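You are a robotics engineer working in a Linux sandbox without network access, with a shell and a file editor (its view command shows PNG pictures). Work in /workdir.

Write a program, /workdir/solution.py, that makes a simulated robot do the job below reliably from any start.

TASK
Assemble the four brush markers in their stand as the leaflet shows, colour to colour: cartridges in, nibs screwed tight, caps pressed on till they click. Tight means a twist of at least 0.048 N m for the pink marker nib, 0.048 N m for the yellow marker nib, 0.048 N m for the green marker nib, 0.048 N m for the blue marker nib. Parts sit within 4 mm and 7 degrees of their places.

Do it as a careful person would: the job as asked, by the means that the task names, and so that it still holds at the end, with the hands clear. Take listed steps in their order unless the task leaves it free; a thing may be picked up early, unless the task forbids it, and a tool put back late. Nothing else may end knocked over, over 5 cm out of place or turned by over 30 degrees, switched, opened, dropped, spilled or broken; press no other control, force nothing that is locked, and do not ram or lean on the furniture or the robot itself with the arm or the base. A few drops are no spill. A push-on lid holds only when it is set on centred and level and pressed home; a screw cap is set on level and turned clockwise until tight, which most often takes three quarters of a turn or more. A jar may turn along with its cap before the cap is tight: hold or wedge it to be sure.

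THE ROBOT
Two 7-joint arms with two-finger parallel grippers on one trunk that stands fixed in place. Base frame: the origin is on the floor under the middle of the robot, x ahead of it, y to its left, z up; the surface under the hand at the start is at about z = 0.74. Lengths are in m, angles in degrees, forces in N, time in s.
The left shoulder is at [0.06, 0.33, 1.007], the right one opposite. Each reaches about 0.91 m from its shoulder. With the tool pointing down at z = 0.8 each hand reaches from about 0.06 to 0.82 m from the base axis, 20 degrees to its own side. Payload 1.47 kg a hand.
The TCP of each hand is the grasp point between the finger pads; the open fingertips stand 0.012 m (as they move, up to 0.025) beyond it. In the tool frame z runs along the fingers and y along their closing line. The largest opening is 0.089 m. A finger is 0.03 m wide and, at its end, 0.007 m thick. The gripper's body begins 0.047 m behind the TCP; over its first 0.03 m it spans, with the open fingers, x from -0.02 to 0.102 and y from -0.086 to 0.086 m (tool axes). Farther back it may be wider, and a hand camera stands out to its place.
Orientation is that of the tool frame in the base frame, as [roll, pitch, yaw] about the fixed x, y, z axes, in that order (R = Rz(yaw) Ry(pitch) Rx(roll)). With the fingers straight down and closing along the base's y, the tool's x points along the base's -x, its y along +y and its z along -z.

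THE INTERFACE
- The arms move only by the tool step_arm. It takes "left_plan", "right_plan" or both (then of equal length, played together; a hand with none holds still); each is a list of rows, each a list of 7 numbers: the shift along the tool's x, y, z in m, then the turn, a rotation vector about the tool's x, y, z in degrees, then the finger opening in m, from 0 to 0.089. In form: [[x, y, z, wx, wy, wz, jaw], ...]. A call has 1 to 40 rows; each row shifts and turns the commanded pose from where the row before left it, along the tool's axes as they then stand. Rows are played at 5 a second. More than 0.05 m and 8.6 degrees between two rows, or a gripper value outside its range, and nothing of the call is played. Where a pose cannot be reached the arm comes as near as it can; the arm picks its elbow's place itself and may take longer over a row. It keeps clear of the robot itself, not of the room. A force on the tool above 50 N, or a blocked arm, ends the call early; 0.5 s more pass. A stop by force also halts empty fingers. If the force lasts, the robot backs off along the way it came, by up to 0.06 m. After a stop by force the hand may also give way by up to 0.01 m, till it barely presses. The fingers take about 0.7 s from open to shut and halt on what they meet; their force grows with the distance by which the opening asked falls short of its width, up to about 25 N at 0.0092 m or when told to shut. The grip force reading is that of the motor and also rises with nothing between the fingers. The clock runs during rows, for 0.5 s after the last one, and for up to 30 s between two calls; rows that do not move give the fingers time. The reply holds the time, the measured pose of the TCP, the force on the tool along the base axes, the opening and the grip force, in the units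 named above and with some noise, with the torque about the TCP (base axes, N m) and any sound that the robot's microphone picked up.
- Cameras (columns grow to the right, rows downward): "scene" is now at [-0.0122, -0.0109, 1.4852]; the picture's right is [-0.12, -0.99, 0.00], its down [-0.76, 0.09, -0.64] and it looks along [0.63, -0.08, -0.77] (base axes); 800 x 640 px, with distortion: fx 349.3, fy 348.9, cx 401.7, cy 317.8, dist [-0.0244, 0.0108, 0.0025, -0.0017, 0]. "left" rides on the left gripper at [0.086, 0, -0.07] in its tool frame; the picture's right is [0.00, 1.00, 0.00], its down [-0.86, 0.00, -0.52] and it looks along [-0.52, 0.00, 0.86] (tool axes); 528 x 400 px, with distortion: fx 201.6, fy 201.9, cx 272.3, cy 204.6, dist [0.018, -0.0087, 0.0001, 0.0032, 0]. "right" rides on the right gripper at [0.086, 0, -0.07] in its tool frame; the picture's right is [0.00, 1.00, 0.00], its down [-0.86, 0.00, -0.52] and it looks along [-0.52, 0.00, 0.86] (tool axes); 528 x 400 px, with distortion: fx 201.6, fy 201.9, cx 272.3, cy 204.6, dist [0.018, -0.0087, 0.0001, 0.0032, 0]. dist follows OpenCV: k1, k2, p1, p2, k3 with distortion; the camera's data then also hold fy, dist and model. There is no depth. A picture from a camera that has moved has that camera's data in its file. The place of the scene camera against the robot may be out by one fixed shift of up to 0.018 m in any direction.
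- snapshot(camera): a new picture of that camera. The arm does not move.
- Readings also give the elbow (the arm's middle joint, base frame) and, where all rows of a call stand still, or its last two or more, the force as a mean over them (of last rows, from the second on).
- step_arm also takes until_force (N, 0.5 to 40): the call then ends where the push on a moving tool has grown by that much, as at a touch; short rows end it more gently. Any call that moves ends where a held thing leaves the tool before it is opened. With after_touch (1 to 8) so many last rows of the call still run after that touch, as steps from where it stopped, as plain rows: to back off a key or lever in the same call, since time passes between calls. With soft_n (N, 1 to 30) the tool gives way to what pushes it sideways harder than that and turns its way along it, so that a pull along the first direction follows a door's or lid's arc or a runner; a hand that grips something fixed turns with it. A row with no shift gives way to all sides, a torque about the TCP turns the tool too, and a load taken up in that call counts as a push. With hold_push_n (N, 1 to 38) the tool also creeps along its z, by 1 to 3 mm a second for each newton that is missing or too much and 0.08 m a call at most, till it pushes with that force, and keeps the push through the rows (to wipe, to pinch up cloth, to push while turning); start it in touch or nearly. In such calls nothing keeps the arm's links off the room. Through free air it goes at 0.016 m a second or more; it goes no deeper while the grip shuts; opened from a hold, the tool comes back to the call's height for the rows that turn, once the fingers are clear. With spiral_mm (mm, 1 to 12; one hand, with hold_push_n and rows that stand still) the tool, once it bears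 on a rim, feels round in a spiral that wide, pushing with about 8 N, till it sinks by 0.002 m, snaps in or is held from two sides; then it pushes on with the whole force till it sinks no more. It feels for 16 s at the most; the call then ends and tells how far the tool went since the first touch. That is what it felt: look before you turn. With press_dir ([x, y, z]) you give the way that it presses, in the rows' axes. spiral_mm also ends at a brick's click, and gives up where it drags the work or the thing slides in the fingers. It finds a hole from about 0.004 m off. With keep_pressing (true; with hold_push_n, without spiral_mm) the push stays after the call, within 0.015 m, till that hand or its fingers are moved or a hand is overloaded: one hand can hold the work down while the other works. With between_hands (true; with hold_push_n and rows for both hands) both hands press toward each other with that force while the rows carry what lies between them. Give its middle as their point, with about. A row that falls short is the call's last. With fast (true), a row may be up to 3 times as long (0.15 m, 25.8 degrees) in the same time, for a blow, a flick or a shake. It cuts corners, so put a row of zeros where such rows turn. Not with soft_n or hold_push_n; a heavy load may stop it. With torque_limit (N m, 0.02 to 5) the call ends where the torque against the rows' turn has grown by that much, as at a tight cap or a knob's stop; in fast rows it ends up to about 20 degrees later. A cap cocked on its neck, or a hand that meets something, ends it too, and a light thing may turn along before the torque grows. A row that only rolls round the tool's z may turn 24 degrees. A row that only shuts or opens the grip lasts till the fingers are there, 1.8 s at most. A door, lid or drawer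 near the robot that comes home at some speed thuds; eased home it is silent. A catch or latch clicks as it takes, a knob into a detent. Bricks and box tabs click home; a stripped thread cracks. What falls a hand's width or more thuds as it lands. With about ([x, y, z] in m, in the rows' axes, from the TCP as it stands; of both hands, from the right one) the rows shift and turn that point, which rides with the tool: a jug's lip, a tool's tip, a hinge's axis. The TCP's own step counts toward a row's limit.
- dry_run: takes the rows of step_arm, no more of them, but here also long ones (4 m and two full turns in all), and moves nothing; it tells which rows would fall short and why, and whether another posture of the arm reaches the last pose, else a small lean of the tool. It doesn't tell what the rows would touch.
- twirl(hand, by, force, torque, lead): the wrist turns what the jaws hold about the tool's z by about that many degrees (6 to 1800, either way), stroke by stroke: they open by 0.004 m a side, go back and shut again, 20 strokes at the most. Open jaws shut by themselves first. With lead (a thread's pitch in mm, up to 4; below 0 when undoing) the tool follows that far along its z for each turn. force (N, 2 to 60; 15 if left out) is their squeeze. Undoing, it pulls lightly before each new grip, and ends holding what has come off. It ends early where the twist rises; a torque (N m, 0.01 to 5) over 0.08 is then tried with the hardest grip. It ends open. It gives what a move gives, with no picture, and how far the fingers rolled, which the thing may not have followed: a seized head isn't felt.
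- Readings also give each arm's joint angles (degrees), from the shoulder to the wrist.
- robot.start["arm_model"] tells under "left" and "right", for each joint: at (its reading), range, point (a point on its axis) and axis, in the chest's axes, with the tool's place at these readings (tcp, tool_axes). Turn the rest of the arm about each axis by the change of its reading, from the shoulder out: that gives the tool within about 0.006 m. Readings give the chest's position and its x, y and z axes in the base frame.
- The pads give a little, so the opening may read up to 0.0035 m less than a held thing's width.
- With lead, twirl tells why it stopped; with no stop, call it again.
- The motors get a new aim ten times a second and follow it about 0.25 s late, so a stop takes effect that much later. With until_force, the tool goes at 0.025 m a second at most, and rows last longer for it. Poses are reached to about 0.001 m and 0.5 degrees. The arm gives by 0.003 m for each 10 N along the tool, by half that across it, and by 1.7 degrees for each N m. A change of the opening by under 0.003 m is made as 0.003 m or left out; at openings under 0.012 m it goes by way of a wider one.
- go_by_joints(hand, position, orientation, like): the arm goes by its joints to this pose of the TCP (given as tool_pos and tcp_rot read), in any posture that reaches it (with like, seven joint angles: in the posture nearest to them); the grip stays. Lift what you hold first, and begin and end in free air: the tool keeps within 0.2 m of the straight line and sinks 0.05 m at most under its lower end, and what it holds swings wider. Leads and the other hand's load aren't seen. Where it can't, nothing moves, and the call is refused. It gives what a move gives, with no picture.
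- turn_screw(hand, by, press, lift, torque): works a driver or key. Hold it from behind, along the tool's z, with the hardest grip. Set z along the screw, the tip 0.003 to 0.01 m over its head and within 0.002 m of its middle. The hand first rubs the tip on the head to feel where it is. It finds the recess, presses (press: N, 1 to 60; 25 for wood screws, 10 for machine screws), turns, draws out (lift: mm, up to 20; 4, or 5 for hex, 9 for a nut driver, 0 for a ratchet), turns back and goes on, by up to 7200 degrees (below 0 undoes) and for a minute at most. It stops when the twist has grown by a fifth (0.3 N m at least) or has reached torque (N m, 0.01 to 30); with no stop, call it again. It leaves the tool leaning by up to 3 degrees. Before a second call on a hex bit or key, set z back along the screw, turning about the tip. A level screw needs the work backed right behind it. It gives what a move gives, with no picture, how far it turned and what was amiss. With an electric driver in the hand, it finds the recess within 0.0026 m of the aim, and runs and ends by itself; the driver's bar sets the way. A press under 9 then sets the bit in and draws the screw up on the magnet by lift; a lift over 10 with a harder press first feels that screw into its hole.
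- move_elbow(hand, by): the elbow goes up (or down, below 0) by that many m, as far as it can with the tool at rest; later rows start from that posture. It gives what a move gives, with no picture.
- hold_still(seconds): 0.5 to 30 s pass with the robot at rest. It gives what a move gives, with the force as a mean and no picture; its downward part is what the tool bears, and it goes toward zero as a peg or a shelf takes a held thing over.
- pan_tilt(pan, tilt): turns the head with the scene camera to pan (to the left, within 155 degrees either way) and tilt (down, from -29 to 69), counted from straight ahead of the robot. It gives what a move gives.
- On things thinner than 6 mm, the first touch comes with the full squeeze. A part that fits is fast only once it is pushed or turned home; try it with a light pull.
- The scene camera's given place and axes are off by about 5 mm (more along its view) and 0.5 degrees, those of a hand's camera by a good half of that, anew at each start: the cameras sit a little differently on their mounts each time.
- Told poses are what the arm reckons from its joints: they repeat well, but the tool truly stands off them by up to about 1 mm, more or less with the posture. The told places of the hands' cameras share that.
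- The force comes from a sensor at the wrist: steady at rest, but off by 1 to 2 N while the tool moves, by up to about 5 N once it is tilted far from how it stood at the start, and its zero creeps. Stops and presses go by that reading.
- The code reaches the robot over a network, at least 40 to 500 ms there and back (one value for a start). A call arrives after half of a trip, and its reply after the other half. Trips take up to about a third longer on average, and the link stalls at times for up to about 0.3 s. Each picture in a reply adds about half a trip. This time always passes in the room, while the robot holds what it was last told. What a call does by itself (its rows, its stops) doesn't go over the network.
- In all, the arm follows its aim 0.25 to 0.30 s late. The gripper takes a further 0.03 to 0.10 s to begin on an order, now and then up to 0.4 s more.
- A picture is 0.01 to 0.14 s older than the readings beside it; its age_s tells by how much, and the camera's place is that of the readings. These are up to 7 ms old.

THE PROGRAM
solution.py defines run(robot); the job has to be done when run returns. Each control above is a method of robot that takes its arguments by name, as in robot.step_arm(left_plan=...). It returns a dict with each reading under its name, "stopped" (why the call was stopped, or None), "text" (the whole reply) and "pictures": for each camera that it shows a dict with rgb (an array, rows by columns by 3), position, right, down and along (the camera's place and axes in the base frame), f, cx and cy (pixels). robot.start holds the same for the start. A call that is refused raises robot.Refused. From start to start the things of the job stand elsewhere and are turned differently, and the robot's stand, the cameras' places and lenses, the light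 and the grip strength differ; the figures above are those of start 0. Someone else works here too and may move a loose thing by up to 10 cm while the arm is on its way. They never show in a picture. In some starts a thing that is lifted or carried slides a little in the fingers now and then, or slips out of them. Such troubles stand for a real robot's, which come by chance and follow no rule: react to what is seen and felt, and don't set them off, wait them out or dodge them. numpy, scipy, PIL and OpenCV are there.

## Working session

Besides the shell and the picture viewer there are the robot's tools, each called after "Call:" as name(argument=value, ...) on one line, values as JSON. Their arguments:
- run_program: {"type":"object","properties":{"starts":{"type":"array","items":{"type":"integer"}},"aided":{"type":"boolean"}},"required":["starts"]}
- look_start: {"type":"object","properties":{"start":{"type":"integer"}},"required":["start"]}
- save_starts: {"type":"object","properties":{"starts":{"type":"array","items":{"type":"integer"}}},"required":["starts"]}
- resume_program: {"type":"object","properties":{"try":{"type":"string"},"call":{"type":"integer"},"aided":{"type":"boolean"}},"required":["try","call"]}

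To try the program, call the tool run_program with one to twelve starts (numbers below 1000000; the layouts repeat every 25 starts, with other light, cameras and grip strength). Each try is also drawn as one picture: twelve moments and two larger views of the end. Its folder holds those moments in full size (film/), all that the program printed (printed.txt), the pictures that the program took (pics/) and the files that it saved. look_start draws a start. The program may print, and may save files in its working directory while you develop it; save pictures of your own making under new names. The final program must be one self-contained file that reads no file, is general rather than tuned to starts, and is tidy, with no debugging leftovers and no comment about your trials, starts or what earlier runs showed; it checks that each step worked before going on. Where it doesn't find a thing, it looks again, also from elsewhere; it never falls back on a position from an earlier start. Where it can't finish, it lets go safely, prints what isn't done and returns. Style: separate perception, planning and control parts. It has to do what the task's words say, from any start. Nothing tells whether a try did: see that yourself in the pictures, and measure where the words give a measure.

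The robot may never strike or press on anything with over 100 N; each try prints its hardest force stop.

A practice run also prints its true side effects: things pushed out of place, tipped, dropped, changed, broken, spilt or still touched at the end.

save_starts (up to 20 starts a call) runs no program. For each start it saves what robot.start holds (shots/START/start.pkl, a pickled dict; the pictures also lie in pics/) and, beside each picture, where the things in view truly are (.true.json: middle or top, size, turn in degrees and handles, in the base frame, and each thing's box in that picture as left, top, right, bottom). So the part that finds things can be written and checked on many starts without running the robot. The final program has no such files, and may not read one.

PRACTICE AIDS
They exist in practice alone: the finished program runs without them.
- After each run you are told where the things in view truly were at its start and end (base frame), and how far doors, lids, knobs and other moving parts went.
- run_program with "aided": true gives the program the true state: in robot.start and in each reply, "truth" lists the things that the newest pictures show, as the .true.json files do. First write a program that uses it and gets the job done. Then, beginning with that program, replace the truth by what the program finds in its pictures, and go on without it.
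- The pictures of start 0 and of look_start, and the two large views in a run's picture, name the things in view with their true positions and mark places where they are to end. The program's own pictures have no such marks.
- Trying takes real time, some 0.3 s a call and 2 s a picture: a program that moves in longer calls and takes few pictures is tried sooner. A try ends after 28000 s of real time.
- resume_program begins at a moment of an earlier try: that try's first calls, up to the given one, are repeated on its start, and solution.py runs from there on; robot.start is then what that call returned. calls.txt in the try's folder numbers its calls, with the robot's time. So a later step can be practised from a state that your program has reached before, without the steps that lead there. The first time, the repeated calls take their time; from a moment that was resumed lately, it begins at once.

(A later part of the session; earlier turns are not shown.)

```bash
cd /workdir && sed -n 380,700p src/20_perception.py; cat dev/rec.py; cat dev/rv.py; cat dev/sub.py
```

```text
    """Refine a part's pose. The spread's z is along the part and its x as near as can be to `across`."""
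    axes = frame(guess.axis, across + np.array([1e-3, 0, 0]))
    fit = fit_outline(views, PartBody(guess.kind, guess.colour, sunk), make_pose(guess.middle, axes), spread, reaches)
    middle, axis = fit.pose[:3, 3], fit.pose[:3, 2]
    return compare(views, replace(guess, foot=middle - axis * guess.kind.length / 2, axis=axis), sunk)


def sunk_length(kind, axis):
    return SOCKET_DEPTH if kind in (BARREL, CARTRIDGE) and axis[2] > 0.9 else 0.0


def guesses(views, view, pixels, kind, colour):
    """The poses, lying or standing, that best explain a patch of pixels in a view."""
    pixels = pixels[np.linspace(0, len(pixels) - 1, min(len(pixels), 70)).astype(int)].astype(float)

    def best_poses(directions, heights, count):
        middles = np.vstack([view.on_plane(pixels, TABLE_Z + height) for height in heights])
        middles, axes = np.repeat(middles, len(directions), axis=0), np.tile(directions, (len(middles), 1))
        inside, outside = PartBody(kind, colour, sunk_length(kind, axes[0])).agreement(views, middles, axes)
        score = inside - 0.7 * outside
        for _ in range(count):
            best = np.argmax(score)
            if score[best] > 0.4:
                yield Part(kind, colour, middles[best] - axes[best] * kind.length / 2, axes[best])
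            score[(axes @ axes[best] > 0.7) & (np.linalg.norm(middles - middles[best], axis=1) < 20 * MM)] = 0

    yield from best_poses(heading(np.arange(0, 360, 15)), LYING_LEVELS + kind.radius, 2)
    for axis in (UP,) if kind is CARTRIDGE else (UP, -UP):
        standing = [part for level in STANDING_LEVELS for part in best_poses(axis[None], [level + kind.length / 2], 1)]
        yield from sorted(standing, key=lambda part: -compare(views, part, sunk_length(kind, axis)).gain)[:2]


def overlap(a, b):
    """Whether two parts would have to share the same space."""
    points = a.at(np.linspace(0.15, 0.85, 7) * a.kind.length)
    return min(solid.distance(points).min() for solid in b.solids()) < 0


def settle_guess(views, guess):
    """The best sighting near a guess. A cap is also tried end for end, and shifted by the width of its ring."""
    def measured(part, reaches):
        spread = [6, 6, 6, 12, 2, 1] if part.is_lying else [6, 6, 6, 0.3, 0.3, 1]
        return measure_part(views, part, spread, sunk_length(part.kind, part.axis), reaches)

    first = measured(guess, (6, 4, 3, 2))
    if guess.kind is not CAP or first.quality < 0.6:
        return first
    part = first.part
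    sight = unit(part.middle - np.mean([view.origin for view in views], axis=0))
    variants = [replace(part, foot=part.middle + sight * depth + part.axis * (shift - way * CAP.length / 2), axis=way * part.axis)
                for way in (1, -1) for shift in np.arange(-6, 7, 2) * MM for depth in np.arange(-10, 11, 5) * MM]
    best = max(variants, key=lambda variant: compare(views, variant).gain)
    return max(first, measured(best, (2, 1.5, 1.5)), key=lambda sighting: sighting.gain)


def unexplained(view, colour, parts, least=0.5, margin=5):
    """The pixels of a colour that none of the parts accounts for."""
    mask = (paint(view, colour) > least) & (view.clear > 0)
    for part in parts:
        if part.colour == colour:
            mask &= ~part_mask(view, part, margin)
    return mask


def find_parts(views, colour, kinds, is_plausible):
    """The loose parts of a colour that two or more views show, one of each kind at most."""
    sightings = []
    for view in views:
        patches = unexplained(view, colour, [s.part for s in sightings if s.quality > 0.9], margin=2)
        for pixels in blobs(cv2.morphologyEx(np.uint8(patches), cv2.MORPH_CLOSE, np.ones((5, 5), np.uint8)), 50):
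            if is_plausible(view.on_plane(pixels.mean(axis=0), TABLE_Z + 20 * MM)[0]):
                sightings += [settle_guess(views, guess) for kind in kinds
                              for guess in guesses(views, view, pixels, kind, colour)]
    chosen = []
    for sighting in sorted(sightings, key=lambda s: -s.gain):
        part = sighting.part
        highest_ground = STAND_TOP + 20 * MM if part.is_lying else SOCKET_BOARD_TOP
        if (sighting.quality > 0.78 and sighting.seen > 0.8 and TABLE_Z - 5 * MM < part.lowest < highest_ground + 5 * MM
                and not any(o.part.kind is part.kind or overlap(o.part, part) or overlap(part, o.part) for o in chosen)):
            chosen.append(sighting)
    return chosen


# --- The table from the head's camera ----------------------------------------

SURFACE_REDNESS = {"table": (-0.24, -0.075), "pale": (-0.075, 0.08), "wood": (0.05, 0.4)}
CELL = 4 * MM
WORK_AREA = np.array([[0.2, -0.8], [1.1, 0.8]])


def surface(view, name):
    """For each pixel, from 0 to 1, how surely it shows that surface."""
    if name not in view.maps:
        low, high = SURFACE_REDNESS[name]
        view.maps[name] = np.clip(0.5 + np.minimum(view.redness - low, high - view.redness) / 0.05, 0, 1)
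    return view.maps[name]


def placements(view, name, height, inside, outside, yaws):
    """Level poses, best first, at which one rectangle (x0, x1, y0, y1) shows a surface and others the table."""
    cells = np.stack(np.meshgrid(*(np.arange(a, b, CELL) for a, b in WORK_AREA.T), [height], indexing="ij"), -1)[:, :, 0]
    own, table = (sample(surface(view, key), view.project(cells)) for key in (name, "table"))
    ticks = np.arange(-60, 61) * CELL
    offsets = np.stack(np.meshgrid(ticks, ticks, indexing="ij"), -1)

    def share(image, rectangles, yaw):
        x, y = np.moveaxis(offsets @ turn(UP * yaw)[:2, :2], -1, 0)
        masks = [(x >= x0) & (x <= x1) & (y >= y0) & (y <= y1) for x0, x1, y0, y1 in rectangles]
        return cv2.filter2D(image, -1, np.float32(np.mean([m / m.sum() for m in masks], axis=0)),
                            borderType=cv2.BORDER_CONSTANT)

    scores = np.array([share(own, [inside], yaw) + share(table, outside, yaw) for yaw in yaws]) / 2
    while scores.max() > 0.55:
        k, row, column = np.unravel_index(np.argmax(scores), scores.shape)
        yield make_pose(cells[row, column], turn(UP * yaws[k]))
        scores[:, np.linalg.norm(cells - cells[row, column], axis=-1) < 0.2] = 0


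def slab_placements(view, name, size, height):
    x, y = np.asarray(size[:2]) / 2
    near, far = 6 * MM, 22 * MM + height - TABLE_Z
    rim = [(x + near, x + far, -y, y), (-x - far, -x - near, -y, y), (-x, x, y + near, y + far), (-x, x, -y - far, -y - near)]
    return placements(view, name, height, (-x, x, -y, y), rim, np.arange(-90, 90, 4))


def fit_slab(views, size, pose, reaches):
    return fit_outline(views, OnTable(slab(size).skin(1.0)), pose, [15, 15, 0.01, 0.01, 0.01, 4], reaches)


def find_stand(view):
    """The stand, with the order of the colours read from its labels; or None."""
    patch = np.array([(x, y, 0) for x in (-10, 0, 10) for y in (-3, 0, 3)]) * MM
    for rough in slab_placements(view, "wood", STAND_SIZE, STAND_TOP):
        fitted = fit_slab([view], STAND_SIZE, rough, (6, 4, 2, 2)).pose
        for pose in (fitted, fitted @ make_pose(np.zeros(3), turn(UP * 180))):
            pixels = view.project(transform(pose, LABELS[:, None] + patch))
            shares = np.array([sample(paint(view, colour), pixels).mean(axis=1) for colour in COLOURS])
            order = max(itertools.permutations(range(4)), key=lambda order: shares[order, range(4)].sum())
            if np.sort(shares[order, range(4)])[1] > 0.3:
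                return Stand(pose, tuple(COLOURS[k] for k in order))
    return None


def find_boards(view, known):
    """The boards. The one with studs shows them as dark dots, but so do sockets once their parts are gone."""
    light = view.rgb.max(axis=2)
    dots = 1 - ndimage.minimum_filter(light, 7) / (cv2.medianBlur(np.uint8(light.clip(0, 255)), 15) + 1.0)
    boards = []
    for rough in itertools.islice(slab_placements(view, "pale", BOARD_SIZE, STUD_BOARD_TOP), 2):
        board = refined_board([view], Board(rough, True), (6, 4, 2, 2))
        pixels = view.project(transform(board.pose, STUDS))
        coloured = np.max([sample(cv2.dilate(paint(view, c), np.ones((7, 7))), pixels) for c in COLOURS], axis=0)
        studded = [other.studded for other in known if np.linalg.norm(other.pose[:3, 3] - board.pose[:3, 3]) < 0.15]
        if not (studded[0] if studded else np.sum((sample(dots, pixels) > 0.25) & (coloured < 0.3)) >= 2):
            raised = shifted(board.pose, (SOCKET_BOARD_TOP - STUD_BOARD_TOP) * UP)
            board = refined_board([view], Board(raised, False), (6, 4, 2, 2))
        boards.append(board)
    return boards


def refined_board(views, board, reaches):
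    fit = fit_slab(views, board.size, board.pose, reaches)
    return replace(board, pose=fit.pose) if fit.support > 0.4 and fit.found > 60 else board


def find_leaflet(view):
    """A box that begins at the leaflet's leaning face and takes in all that is behind it; or None."""
    y, lean = LEAFLET_WIDTH / 2, make_pose(np.zeros(3), turn([0, LEAFLET_LEAN, 0]))
    face = transform(lean, np.array([(0, side * y, z) for side in (-1, 1) for z in (0, LEAFLET_SLANT)]))
    rim = [(-0.02, -0.004, -y, y), (0, 0.05, y + 0.01, y + 0.05), (0, 0.05, -y - 0.05, -y - 0.01)]
    for rough in placements(view, "pale", TABLE_Z, (0.004, 0.03, -y, y), rim, np.arange(-40, 41, 4)):
        fit = fit_outline([view], OnTable(face), rough, [15, 15, 0.01, 0.01, 0.01, 4], (6, 4, 2, 2))
        if fit.support > 0.25:
            return Box.between([0, -y, -0.1], [0.25, y, LEAFLET_SLANT]).placed(fit.pose @ lean)
    return None


def blank_out_fixtures(view, world):
    """Take the leaflet's prints, the labels and the markers in the stand out of a view's colours."""
    face = world.leaflet.half * [[-1, side, height] for side in (-1, 1) for height in (-0.45, 1)] if world.leaflet else None
    prints = hull_mask(view, [] if face is None else [transform(world.leaflet.pose, face)], 2)
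    patch = np.array([(x, y, 0) for x in (-25, 25) for y in (-11, 11)]) * MM
    for colour, label in zip(world.stand.order, LABELS):
        pieces = [transform(world.stand.pose, label + patch)]
        if world.progress[colour]:
            pieces += [corners for corners, _, _ in slices_of(world.marker(colour))]
        view.fixed[colour] = np.uint8(prints | hull_mask(view, pieces, 4))
        paint(view, colour)[view.fixed[colour] > 0] = 0


def find_spots(view, world):
    """The patches of the parts' colours on the table, the boards and the stand that no known part accounts for."""
    blank_out_fixtures(view, world)
    light = view.rgb.mean(axis=2)
    lit = light > 0.4 * np.percentile(light, 75)
    ground = np.float32(lit) * np.maximum(surface(view, "table"), surface(view, "pale"))
    ground[hull_mask(view, [world.stand.solid().skin(1.0)], 0)] = 1
    least_area = 30 * MM ** 2 * (view.focus[0] / (view.origin[2] - TABLE_Z)) ** 2
    spots = []
    for colour in COLOURS:
        patches = unexplained(view, colour, world.loose.values(), 0.35)
        for pixels in blobs(cv2.morphologyEx(np.uint8(patches), cv2.MORPH_CLOSE, np.ones((7, 3))), least_area):
            middle = pixels.mean(axis=0)
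            around = middle + circle(1.0)[:, :2] * (np.ptp(pixels, axis=0) / 2 + 5)
            rough = view.on_plane(middle, SOCKET_BOARD_TOP + 20 * MM)[0]
            level, height = world.level_at(rough), (70 if world.has_sockets_at(rough) else 25) * MM
            place = view.on_plane(middle, level + height / 2)[0]
            if sample(ground, around).mean() > 0.5 and np.all((WORK_AREA[0] < place[:2]) & (place[:2] < WORK_AREA[1])):
                solid = Rod(place - UP * height / 2, place + UP * height / 2, 18 * MM)
                spots.append(Spot(colour, place, [solid] if level < STAND_TOP - MM else []))
    return spots


def note_scene(view, world):
    """Take what is known of the table anew from a view of all of it; tells whether it shows the stand."""
    stand = find_stand(view)
    if stand:
        known = world.stand and np.abs(transform(world.stand.pose, HOLES) - transform(stand.pose, HOLES)).max() < 4 * MM
        world.stand, world.leaflet = world.stand if known else stand, find_leaflet(view) or world.leaflet
        world.boards, world.loose = find_boards(view, world.boards), {}
        world.spots = find_spots(view, world)
    return bool(stand)


# --- Close looks with a hand's camera ----------------------------------------

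LOOK_RADIUS = 0.085     # how far from the place looked at a pair of views shows all


def measure_stand(views, stand):
    """The stand's pose from its outline and then from its holes; or None."""
    rough = fit_slab(views, STAND_SIZE, stand.pose, (24, 12, 6, 3))
    fit = fit_outline(views, Holes(HOLES), rough.pose, [5, 5, 0.05, 0.01, 0.01, 2], (5, 3, 2, 2))
    best = fit if fit.support > 0.5 else rough if rough.support > 0.4 else None
    return best and replace(stand, pose=best.pose)


def rested(part, world):
    """A part that seems to rest on the ground or in a socket, set exactly there."""
    level = world.level_at(part.at(np.linspace(0.2, 0.8, 3) * part.kind.shank))
    if part.tilt < 5 and world.has_sockets_at(part.foot) and part.lowest < level - SOCKET_DEPTH / 2:
        level -= SOCKET_DEPTH
    gap = part.lowest - level
    return part.moved(-UP * gap) if abs(np.sin(np.radians(2 * part.tilt))) < 0.17 and abs(gap) < 6 * MM else part


def note_parts(views, place, world):
    """Bring what is known of the loose parts round a place up to date; gives the parts that were seen well."""
    def is_near(point, reach=LOOK_RADIUS):
        return np.linalg.norm((point - place)[:2]) < reach

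    world.boards = [refined_board(views, board, (10, 6, 3, 2)) for board in world.boards]
    world.loose = {key: part for key, part in world.loose.items() if not is_near(part.middle)}
    world.spots = [spot for spot in world.spots if not is_near(spot.place)]
    for view in views:
        blank_out_fixtures(view, world)
    found = []
    for colour in COLOURS:
        sightings = find_parts(views, colour, world.loose_kinds(colour), lambda point: is_near(point, 1.4 * LOOK_RADIUS))
        parts = [rested(s.part, world) for s in sightings if s.seen > 0.9 and is_near(s.part.middle, 1.2 * LOOK_RADIUS)]
        for part in parts:
            world.note(part)
        found += parts
        for pixels in blobs(unexplained(views[0], colour, [*world.loose.values(), *(s.part for s in sightings)]), 60):
            rough = views[0].on_plane(pixels.mean(axis=0), STUD_BOARD_TOP + 10 * MM)[0]
            level, height = world.level_at(rough), (70 if world.has_sockets_at(rough) else 22) * MM
            (x, y), size, angle = cv2.minAreaRect(np.float32(views[0].on_plane(pixels, level + 10 * MM)[:, :2]))
            middle = np.array([x, y, level + height / 2])
            if is_near(middle):
                world.spots.append(Spot(colour, middle, [Box(make_pose(middle, turn(UP * angle)), [*size, height])]))
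    return found


def measure_again(view, part, sunk):
    """A part from one close view. Its height is taken as known; None if it isn't there."""
    spread = [0.1, 4, 4, 4, 0.2, 1] if part.is_lying else [4, 4, 0.1, 0.1, 0.1, 1]
    sighting = measure_part([view], part, spread, sunk, (8, 5, 3, 2, 2))
    close = np.linalg.norm(sighting.part.middle - part.middle) < 7 * MM
    return sighting.part if close and sighting.quality > 0.55 and sighting.seen > 0.4 else None


def measure_load(views, load):
    """The part in the fingers, from views given in the tool frame; None if it is not seen there."""
    side = np.array([0.0, 1.0, 0.0])
    kept = measure_part(views, load, [1, 1.5, 3, 0.4, 0.5, 1], reaches=(5, 3, 2, 2), across=side)
    if kept.quality > 0.7 and np.linalg.norm(kept.part.middle - load.middle) < 1.2 * MM:
        return kept.part
    slides = np.array(list(itertools.product(np.arange(-24, 25, 4) * MM, np.arange(-12, 13, 4) * MM, np.arange(-40, 41, 8))))
    axes = np.array([turn(side * angle) @ load.axis for angle in slides[:, 2]])
    middles = load.middle + slides[:, :1] * axes + slides[:, 1:2] * np.cross(axes, side)
    inside, outside = PartBody(load.kind, load.colour).agreement(views, middles, axes)
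    starts = [replace(load, foot=middles[k] - axes[k] * load.kind.length / 2, axis=axes[k]) for k in np.argsort(outside - inside)[:6]]
    slid = max((measure_part(views, start, [1, 5, 5, 8, 0.5, 1], reaches=(6, 4, 3, 2, 2), across=side)
                for start in [kept.part] + starts), key=lambda sighting: sighting.gain)
    best = slid if slid.gain > kept.gain + 0.04 * abs(slid.gain) else kept
    return best.part if best.quality > 0.55 else None


def measure_marker(views, marker):
    """The sighting of a marker that stands in its hole, where it may lean a little."""
    return measure_part(views, marker, [3, 3, 0.4, 0.4, 0.4, 1], HOLE_DEPTH, (7, 5, 3, 2, 2))


def measure_aim(views, world, step, colour):
    """The point on which a step's part has to be centred; None if its hole or its marker isn't there."""
    if step is SET_BARREL:
        hole = make_pose(world.stand.hole(colour))
        fit = fit_outline(views, Holes([np.zeros(3)]), hole, [4, 4, 0.3, 0.01, 0.01, 0.01], (6, 4, 2, 2))
        return fit.pose[:3, 3] if fit.support > 0.5 and fit.found > 20 else None
    sighting = measure_marker(views, world.marker(colour))
    return sighting.part.at(step.narrows) if sighting.quality > 0.55 and sighting.seen > 0.3 else None


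def steps_seen(views, world, colour):
    """How many steps the marker of a colour looks to have been through."""
    sightings = [measure_marker(views, world.marker(colour, steps + 1)) for steps in range(len(STEPS))]
    best = max(sightings, key=lambda sighting: sighting.gain)
    return sightings.index(best) + 1 if best.quality > 0.55 else 0

# ---- development hooks ----
import pickle, time, builtins, traceback
np.set_printoptions(precision=2, suppress=True, linewidth=200)
LOG = open('log.txt', 'w')
def log(*a): builtins.print(*a, file=LOG, flush=True)
class Abort(Exception): pass
NPRINT = [0]; LIMIT = 5
def print(*a):
    log('PRINT', *a); builtins.print(*[str(x)[:110] for x in a]); NPRINT[0] += 1
    if NPRINT[0] == LIMIT: raise Abort()
NSHOT = [0]; TRUTH = {}; TAG = ['']; NCALL = [0]; JOB = []
def _picture(self, camera):
    r = self.robot.snapshot(camera=camera); NCALL[0] += 1
    pic = r['pictures'][camera]
    for t in r.get('truth') or []: TRUTH[t['name']] = t
    j = JOB[0]; arm = [a for a in j.arms if a.hand == camera]
    enc = lambda p: p and (p.kind.name, p.colour, p.foot, p.axis)
    shot = dict(cam=camera, tag=TAG[0], pic={k: v for k, v in pic.items() if k != 'rgb'}, truth=r.get('truth'),
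                png=cv2.imencode('.png', pic['rgb'])[1], state={k: v for k, v in self.readings.items() if k not in ('pictures', 'truth', 'arm_model')},
                mount=arm and arm[0].mount, gains=arm and arm[0].gains, load=arm and enc(arm[0].load), progress=dict(j.world.progress),
                stand=j.world.stand and (j.world.stand.pose, j.world.stand.order), loose=[enc(p) for p in j.world.loose.values()],
                boards=[(b.pose, b.studded) for b in j.world.boards], leaflet=j.world.leaflet and (j.world.leaflet.pose, 2 * j.world.leaflet.half))
    log('   shot', NSHOT[0], camera, TAG[0]); NSHOT[0] += 1
    with open('shots.pkl', 'ab') as f: pickle.dump(shot, f)
    return pic
Rig.picture = _picture
_call = Rig.call
def _logged(self, control, **kw):
    NCALL[0] += 1
    try: r = _call(self, control, **kw)
    except Setback as e:
        log('   REFUSED', control, str(e)[:200]); raise
    h = kw.get('hand') or ('left' if 'left_plan' in kw else 'right')
    extra = [x for x in r['text'].split('\n') if not x.startswith(('left_', 'right_', 'chest', 'head', 'time_s', 'left joints', 'right joints', 'stopped in', 'truth')) and x]
    plan = kw.get(h + '_plan', [])
    st = (r['stopped'] or '').replace('the force on the tool changed by as much as was asked; the commanded pose now lies on th', 'TOUCH;')
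    log(f"  #{NCALL[0]} {r['time_s']:6.1f} {control[:2]} {h[0]} n{len(plan)}" + ('f' if 'until_force' in kw else '') + ('t' if 'torque_limit' in kw else ''), np.array(r[h + '_tool_pos']) * 1000, 'q', np.round(r[h + '_joint angles']).astype(int), 'F', r[h + '_ft_force'], 'T', r[h + '_ft_torque'], 'w', r[h + '_width'],
        ('dq %.0f' % np.abs(np.array(kw['like']) - r[h + '_joint angles']).max()) if 'like' in kw else '', st[:45] if 'TOUCH' in st else st[:160], ' '.join(extra)[:160])
    return r
Rig.call = _logged
def tname(p): return f"{p.colour} {'ink' if p.kind is CARTRIDGE else 'marker'} {p.kind.name}"
def terr(p):
    t = TRUTH.get(tname(p)); return 'err %s' % ((p.middle - t['centre']) / MM).round(1) if t else ''
def show(x):
    if isinstance(x, Part): return f"<{x} {(x.middle / MM).round(1)} tilt {x.tilt:.1f} az {azimuth_of(x.axis):.0f} {terr(x) if x.middle[2] > .5 else ''}>"
    if isinstance(x, Reach): return f"<reach cost {x.cost:.1f} tilt {angle_between(x.pose[:3, 2], -UP):.0f} xaz {azimuth_of(x.pose[:3, 0]):.0f} jaw {x.jaw / MM:.0f} q {x.posture.round().astype(int)} " + (f"th {angle_between(x.load.axis, -UP):.0f} contact {contact_length(x.load) / MM:.0f} foot {(x.load.foot / MM).round()}" if x.load else '') + (f" stroke {x.stroke}" if x.stroke else '') + '>'
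    if isinstance(x, Stand): return f"<stand {x.pose[:3, 3] / MM} {azimuth_of(x.pose[:3, 0]):.1f} {TRUTH.get('marker stand', {}).get('centre')}>"
    if isinstance(x, Sighting): return f"{show(x.part)} q {x.quality:.2f} seen {x.seen:.2f} gain {x.gain:.0f}"
    if isinstance(x, (list, tuple)): return '[' + ', '.join(show(y) for y in x) + ']'
    if isinstance(x, np.ndarray): return str((x / MM).round(1)) if x.shape == (3,) else ''
    if isinstance(x, (Step, Kind)): return x.name
    if isinstance(x, Arm): return x.hand
    return str(x) if isinstance(x, (str, int, float, type(None))) else ''
def traced(owner, name, enter=False):
    f = getattr(owner, name) if owner else globals()[name]
    def g(*a, **k):
        if enter: log('>', name, *[show(x) for x in a if not isinstance(x, Reach)]); TAG[0] = name
        t = time.process_time(); r = f(*a, **k)
        if not enter: log('=', name, show(r), '%.1fs' % (time.process_time() - t))
        return r
    setattr(owner, name, g) if owner else globals().__setitem__(name, g)
for n in ('survey', 'inspect', 'look_for', 'pick', 'lay_down', 'make_handy', 'add_part', 'tighten', 'take_aim', 'screw', 'withdraw', 'calibrate', 'press_home', 'look_round'): traced(Job, n, True)
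for n in ('fetching', 'clearing', 'steadying', 'screwing'): traced(Planner, n)
for n in ('measure_stand', 'note_parts', 'measure_again', 'measure_aim', 'steps_seen'): traced(None, n)
def _check_load(self, pictures):
    t = TRUTH.get(tname(self.load)); p = self.load.placed(self.pose)
    if t: log('= load err(tool)', ((p.middle - t['centre']) @ self.pose[:3, :3] / MM).round(1), 'tilt %.0f' % p.tilt, 'true', t.get('tilt'))
Arm.check_load = _check_load
_init = Job.__init__
def _job(self, robot):
    _init(self, robot); JOB.append(self)
    if 'arm_model' in robot.start: pickle.dump({k: v for k, v in robot.start.items() if k != 'pictures'}, open('start.pkl', 'wb'))
Job.__init__ = _job
_run = run
def run(robot):
    try: _run(robot)
    except Abort: pass
    except Exception: log(traceback.format_exc()); builtins.print(traceback.format_exc()[-400:])
"""Replay helpers for recorded runs."""
import sys; sys.path.insert(0,'/workdir/dev')
from data import *
from sol import *
np.set_printoptions(precision=2, suppress=True, linewidth=200)
K={k.name:k for k in KINDS}
def dec(e): return e and Part(K[e[0]],e[1],e[2],e[3])
def tool(s):
    h=s['cam']; st=s['state']
    return make_pose(st[h+'_tool_pos'],Rotation.from_euler('xyz',st[h+'_tcp_rot'],degrees=True).as_matrix())
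def width(s): return s['state'][s['cam']+'_width']
def wview(s,mask_load=True):
    v=hand_view(s['pic'],tool(s),s['mount'],s['gains'],width(s))
    if s['load'] and mask_load: v.clear[part_mask(v,dec(s['load']).placed(tool(s)),3)]=0
    return v
def tview(s): return View(s['pic'],s['mount'],s['gains'])
def world(s):
    w=World(); w.stand=s['stand'] and Stand(*s['stand']); w.boards=[Board(*b) for b in s['boards']]
    w.leaflet=s['leaflet'] and Box(*s['leaflet']); w.progress=dict(s['progress'])
    w.loose={(p.kind,p.colour):p for p in map(dec,s['loose'])}; return w
def tname(kind,c): return f"{c} {'ink' if kind is CARTRIDGE else 'marker'} {kind.name}"
def crop(v,parts,c,R=45,K=5,cols=((255,255,255),(255,0,0),(0,255,255))):
    u=v.project(np.array(c)); x0,y0=int(u[0]-R),int(u[1]-R)
    M=np.float32([[K,0,-K*x0+(K-1)/2],[0,K,-K*y0+(K-1)/2]])
    im=cv2.warpAffine(np.clip(v.rgb,0,255).astype(np.uint8),M,(2*R*K,2*R*K),flags=cv2.INTER_CUBIC)
    for p,col in zip(parts,list(cols)*9):
        for w in v.project(outline(v,[c for c,_,_ in slices_of(p)],3)[0]): cv2.circle(im,tuple((M@[*w,1]).round().astype(int)),1,col,-1)
    return im
def sub(p,*pairs):
    p='/workdir/src/'+{'m':'10_model.py','v':'20_perception.py','p':'30_planning.py','c':'40_control.py','j':'50_job.py','r':'../dev/rec.py'}[p]
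    s=open(p).read()
    for a,b in zip(pairs[::2],pairs[1::2]):
        assert s.count(a)==1,(p,a,s.count(a))
        s=s.replace(a,b)
    open(p,'w').write(s)
def between(p,a,b,new):
    p='/workdir/src/'+{'m':'10_model.py','v':'20_perception.py','p':'30_planning.py','c':'40_control.py','j':'50_job.py','r':'../dev/rec.py'}[p]
    s=open(p).read(); assert s.count(a)==1,(a,s.count(a)); i=s.index(a); k=s.index(b,i+1) if b else len(s)
    open(p,'w').write(s[:i]+new+s[k:])
```

```bash
cd /workdir; awk '/> tighten/{n++} n==1' runs/017_start16/log.txt | cut -c1-230 | tail -70
```

```text
  #673 1092.2 st r n2 [554.7 -18.6 856.4] q [ 14  30  22  97 -13  55 -92] F [0.4, 0.2, 0.1] T [0.08, 0.04, -0.08] w 0.0191   
  #674 1093.5 st r n1 [554.7 -18.6 856.4] q [ 14  30  22  97 -13  55 -92] F [0.4, -0.5, 0.2] T [0.07, 0.05, 0.01] w 0.0284   
  #675 1094.7 st r n1 [554.6 -18.1 856.8] q [ 13  30  23  97 -14  56 -97] F [0.3, -0.7, 0.4] T [0.09, 0.03, 0.0] w 0.0284   
  #676 1096.0 st r n2 [554.6 -18.2 856.9] q [ 13  30  23  97 -14  56 -97] F [0.1, -0.7, 0.3] T [0.1, 0.0, 0.01] w 0.0284   
  #677 1097.3 st r n1 [554.6 -18.2 856.9] q [ 13  30  23  97 -14  56 -97] F [0.1, -0.6, 0.5] T [0.08, 0.0, 0.01] w 0.0194   
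  #678 1098.7 st r n24t [554.6 -18.2 856.9] q [ 13  30  23  97 -14  55 -94] F [0.5, -0.4, 0.2] T [0.09, 0.07, -0.07] w 0.0194  stopped in row 3 (right hand): the torque grew by the amount asked; the commanded pose is now the measu
  #679 1100.0 st r n2 [554.7 -18.2 856.9] q [ 13  30  23  97 -14  55 -94] F [0.4, -0.4, 0.0] T [0.1, 0.06, -0.08] w 0.0194   
  #680 1101.3 st r n1 [554.7 -18.2 856.9] q [ 13  30  23  97 -14  55 -94] F [0.6, -0.6, 0.1] T [0.09, 0.07, 0.0] w 0.0284   
  #681 1102.5 st r n1 [554.7 -18.2 856.9] q [ 13  30  23  97 -14  56 -97] F [0.4, -0.6, 0.1] T [0.08, 0.05, 0.0] w 0.0284   
  #682 1103.8 st r n2 [554.7 -18.2 856.9] q [ 13  30  23  97 -14  56 -97] F [0.6, -0.6, 0.1] T [0.09, 0.07, 0.0] w 0.0284   
  #683 1105.1 st r n1 [554.7 -18.2 856.9] q [ 13  30  23  97 -14  56 -97] F [0.5, -0.8, 0.2] T [0.1, 0.07, 0.0] w 0.0194   
  #684 1106.4 st r n24t [554.6 -18.2 856.9] q [ 13  30  23  97 -14  55 -96] F [0.1, -0.6, 0.6] T [0.08, 0.03, -0.08] w 0.0194  stopped in row 2 (right hand): the torque grew by the amount asked; the commanded pose is now the measu
  #685 1107.7 st r n2 [554.7 -18.2 856.9] q [ 13  30  23  97 -14  55 -96] F [0.1, -0.1, 0.2] T [0.05, 0.02, -0.07] w 0.0194   
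  #686 1109.0 st r n1 [554.7 -18.2 856.9] q [ 13  30  23  97 -14  55 -96] F [0.4, -0.6, 0.1] T [0.08, 0.05, 0.0] w 0.0284   
  #687 1110.1 st r n1 [554.7 -18.3 856.9] q [ 13  30  23  97 -14  56 -97] F [0.1, -0.6, 0.3] T [0.08, -0.01, 0.0] w 0.0284   
  #688 1111.4 st r n2 [554.7 -18.2 856.9] q [ 13  30  23  97 -14  56 -97] F [0.2, -0.6, 0.3] T [0.09, 0.0, 0.01] w 0.0284   
  #689 1112.8 st r n1 [554.7 -18.2 856.9] q [ 13  30  23  97 -14  56 -97] F [0.2, -0.6, 0.2] T [0.07, 0.02, 0.0] w 0.0194   
  #690 1114.1 st r n24t [554.6 -18.2 856.9] q [ 13  30  23  97 -14  55 -95] F [0.2, -0.5, 0.7] T [0.07, 0.04, -0.07] w 0.0194  stopped in row 3 (right hand): the torque grew by the amount asked; the commanded pose is now the measu
  #691 1115.4 st r n2 [554.7 -18.2 856.9] q [ 13  30  23  97 -14  55 -95] F [0.4, -0.1, 0.2] T [0.07, 0.05, -0.08] w 0.0194   
  #692 1116.7 st r n1 [554.7 -18.2 856.9] q [ 13  30  23  97 -14  55 -95] F [0.3, -0.6, 0.3] T [0.08, 0.02, 0.01] w 0.0284   
  #693 1117.8 st r n1 [554.8 -18.3 856.9] q [ 13  30  23  97 -14  55 -97] F [0.4, -0.5, 0.7] T [0.06, 0.04, 0.01] w 0.0284   
  #694 1119.1 st r n2 [554.7 -18.2 856.9] q [ 13  30  23  97 -14  55 -97] F [0.1, -0.5, 0.5] T [0.07, 0.01, 0.0] w 0.0284   
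  #695 1120.5 st r n1 [554.7 -18.2 856.9] q [ 13  30  23  97 -14  55 -97] F [0.4, -0.7, 0.7] T [0.09, 0.04, 0.0] w 0.0194   
  #696 1121.7 st r n24t [554.6 -18.2 856.9] q [ 13  30  23  97 -14  56 -95] F [0.3, -0.3, 0.2] T [0.11, 0.03, -0.06] w 0.0194  stopped in row 2 (right hand): the torque grew by the amount asked; the commanded pose is now the measu
  #697 1123.0 st r n2 [554.6 -18.3 856.9] q [ 13  30  23  97 -14  56 -95] F [0.2, 0.1, 0.0] T [0.07, 0.01, -0.06] w 0.0194   
  #698 1124.3 st r n1 [554.6 -18.3 856.9] q [ 13  30  23  97 -14  56 -95] F [0.4, -0.5, 0.0] T [0.06, 0.04, 0.01] w 0.0284   
  #699 1125.5 st r n1 [554.7 -18.4 856.9] q [ 13  30  23  97 -14  56 -97] F [0.6, -0.8, 0.3] T [0.1, 0.07, 0.0] w 0.0284   
  #700 1126.8 st r n2 [554.7 -18.2 856.9] q [ 13  30  23  97 -14  56 -97] F [0.6, -0.6, 0.2] T [0.08, 0.08, 0.0] w 0.0284   
  #701 1128.1 st r n1 [554.7 -18.2 856.9] q [ 13  30  23  97 -14  56 -97] F [0.4, -0.6, 0.2] T [0.08, 0.04, 0.0] w 0.0194   
  #702 1129.3 st r n24t [554.4 -18.1 857. ] q [ 13  30  23  97 -14  56 -96] F [-0.6, -0.5, 0.8] T [0.05, 0.0, -0.04] w 0.0194  stopped in row 2 (right hand): the torque grew by the amount asked; the commanded pose is now the measu
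  #703 1130.7 st r n2 [554.5 -18.2 857. ] q [ 13  30  23  97 -14  56 -96] F [-0.5, 0.1, 0.3] T [0.1, 0.03, -0.06] w 0.0194   
  #704 1132.0 st r n1 [554.6 -18.2 857. ] q [ 13  30  23  97 -14  56 -96] F [0.1, -0.5, 0.3] T [0.06, 0.0, 0.0] w 0.0284   
  #705 1133.1 st r n1 [554.6 -18.3 857. ] q [ 12  30  24  97 -14  56 -97] F [-0.2, -0.6, 0.2] T [0.08, -0.05, 0.0] w 0.0284   
  #706 1134.4 st r n2 [554.6 -18.2 857. ] q [ 12  30  24  97 -14  56 -97] F [0.0, -0.7, 0.3] T [0.08, -0.01, 0.0] w 0.0284   
  #707 1135.8 st r n1 [554.5 -18.2 857. ] q [ 12  30  24  97 -14  56 -97] F [-0.2, -0.7, 0.2] T [0.07, -0.03, 0.0] w 0.0194   
  #708 1137.0 st r n24t [554.5 -18.2 857. ] q [ 12  30  24  97 -14  56 -96] F [0.4, -0.6, 0.0] T [0.1, 0.06, -0.06] w 0.0194  stopped in row 2 (right hand): the torque grew by the amount asked; the commanded pose is now the measur
  #709 1138.3 st r n2 [554.5 -18.2 857. ] q [ 13  30  24  97 -14  56 -96] F [-0.1, -0.7, -0.1] T [0.11, 0.02, -0.07] w 0.0194   
  #710 1140.0 st r n1 [554.5 -18.2 857. ] q [ 12  30  24  97 -14  56 -96] F [0.6, -0.7, -0.4] T [0.09, 0.07, 0.0] w 0.0284   
  #711 1141.1 st r n1 [554.6 -18.3 857. ] q [ 12  30  24  97 -14  56 -97] F [0.5, -0.6, -0.1] T [0.07, 0.06, 0.01] w 0.0284   
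  #712 1142.4 st r n2 [554.5 -18.2 857. ] q [ 12  30  24  97 -14  56 -97] F [0.5, -0.5, 0.0] T [0.06, 0.07, 0.0] w 0.0284   
  #713 1143.8 st r n1 [554.5 -18.2 857. ] q [ 12  30  24  97 -14  56 -97] F [0.2, -0.6, -0.1] T [0.07, 0.04, 0.01] w 0.0194   
  #714 1145.0 st r n24t [554.5 -18.3 857. ] q [ 12  30  24  97 -14  56 -96] F [0.0, -0.6, 0.5] T [0.11, 0.05, -0.03] w 0.0194  stopped in row 2 (right hand): the torque grew by the amount asked; the commanded pose is now the measu
  #715 1146.3 st r n2 [554.5 -18.3 857. ] q [ 12  30  24  97 -14  56 -96] F [-0.1, -0.5, 0.6] T [0.11, 0.05, -0.05] w 0.0194   
  #716 1147.6 st r n1 [554.5 -18.3 857. ] q [ 12  30  24  97 -14  56 -96] F [0.3, -0.7, 0.2] T [0.1, 0.03, -0.01] w 0.0284   
  #717 1148.7 st r n1 [554.6 -18.3 857. ] q [ 12  30  24  97 -14  56 -97] F [0.4, -0.6, 0.2] T [0.07, 0.04, 0.01] w 0.0284   
  #718 1150.1 st r n2 [554.5 -18.3 857. ] q [ 12  30  24  97 -14  56 -97] F [0.4, -0.5, 0.3] T [0.07, 0.05, 0.0] w 0.0284   
  #719 1151.4 st r n1 [554.5 -18.5 857.1] q [ 13  30  24  97 -14  56 -96] F [0.3, -0.7, 0.4] T [0.09, 0.02, 0.0] w 0.0194   
  #720 1152.7 st r n24t [554.5 -18.3 857. ] q [ 13  30  23  97 -14  56 -96] F [0.5, -0.6, 0.5] T [0.15, 0.05, -0.04] w 0.0194  stopped in row 2 (right hand): the torque grew by the amount asked; the commanded pose is now the measu
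  #721 1154.0 st r n2 [554.5 -18.4 857. ] q [ 13  30  23  97 -14  56 -96] F [0.3, -0.5, 0.5] T [0.17, 0.08, -0.05] w 0.0194   
  #722 1155.3 st r n1 [554.5 -18.4 857. ] q [ 13  30  23  97 -14  56 -96] F [0.7, -0.6, 0.4] T [0.08, 0.09, -0.01] w 0.0284   
  #723 1156.4 st r n1 [554.6 -18.4 857. ] q [ 12  30  24  97 -14  56 -96] F [0.8, -0.5, 0.4] T [0.08, 0.11, 0.0] w 0.0284   
PRINT Setback at 'nib screwed tight', pink: the pink nib does not get tight.
> withdraw 
  #724 1158.2 st r n4 [554.4 -18.7 929.6] q [ 12  26  25  92 -12  65 -98] F [0.0, -0.8, 0.3] T [0.11, -0.01, 0.0] w 0.0284   
  #725 1159.5 st l n1 [536.2 -18.3 798.9] q [  34   43   21  124 -131   86  159] F [0.9, -0.7, 0.6] T [0.04, 0.11, 0.13] w 0.0284   
  #726 1161.6 st l n6 [535.3 -12.4 911.4] q [  29   22   24  130 -123   73  148] F [8.7, -1.4, -26.8] T [0.25, 0.47, 0.22] w 0.0281   
> survey 
PRINT Setback at 'nib screwed tight', yellow: no free way for the left arm.
> withdraw 
  #727 1162.9 st l n1 [533.7 -10.3 922.4] q [  29   19   25  130 -122   70  147] F [9.3, -2.2, -37.0] T [0.19, 0.8, 0.27] w 0.0274   
> survey 
PRINT Setback at 'nib screwed tight', yellow: no free way for the left arm.
> withdraw 
  #728 1164.8 st l n1 [530.  -14.1 932.6] q [  28   17   25  131 -122   69  147] F [4.1, -2.5, -33.3] T [0.13, 0.83, -0.1] w 0.0292   
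> survey 
PRINT Setback at 'nib screwed tight', yellow: no free way for the left arm.
> withdraw 
PRINT While clearing the hands: no free way for the left arm.
PRINT While clearing the hands: no free way for the right arm.
PRINT Not done: pink: nib screwed tight; pink: cap pressed on; yellow: nib screwed tight; yellow: cap pressed on; green: nib screwed tight; green: cap pressed on; blue: nib screwed tight; blue: cap pressed on
```

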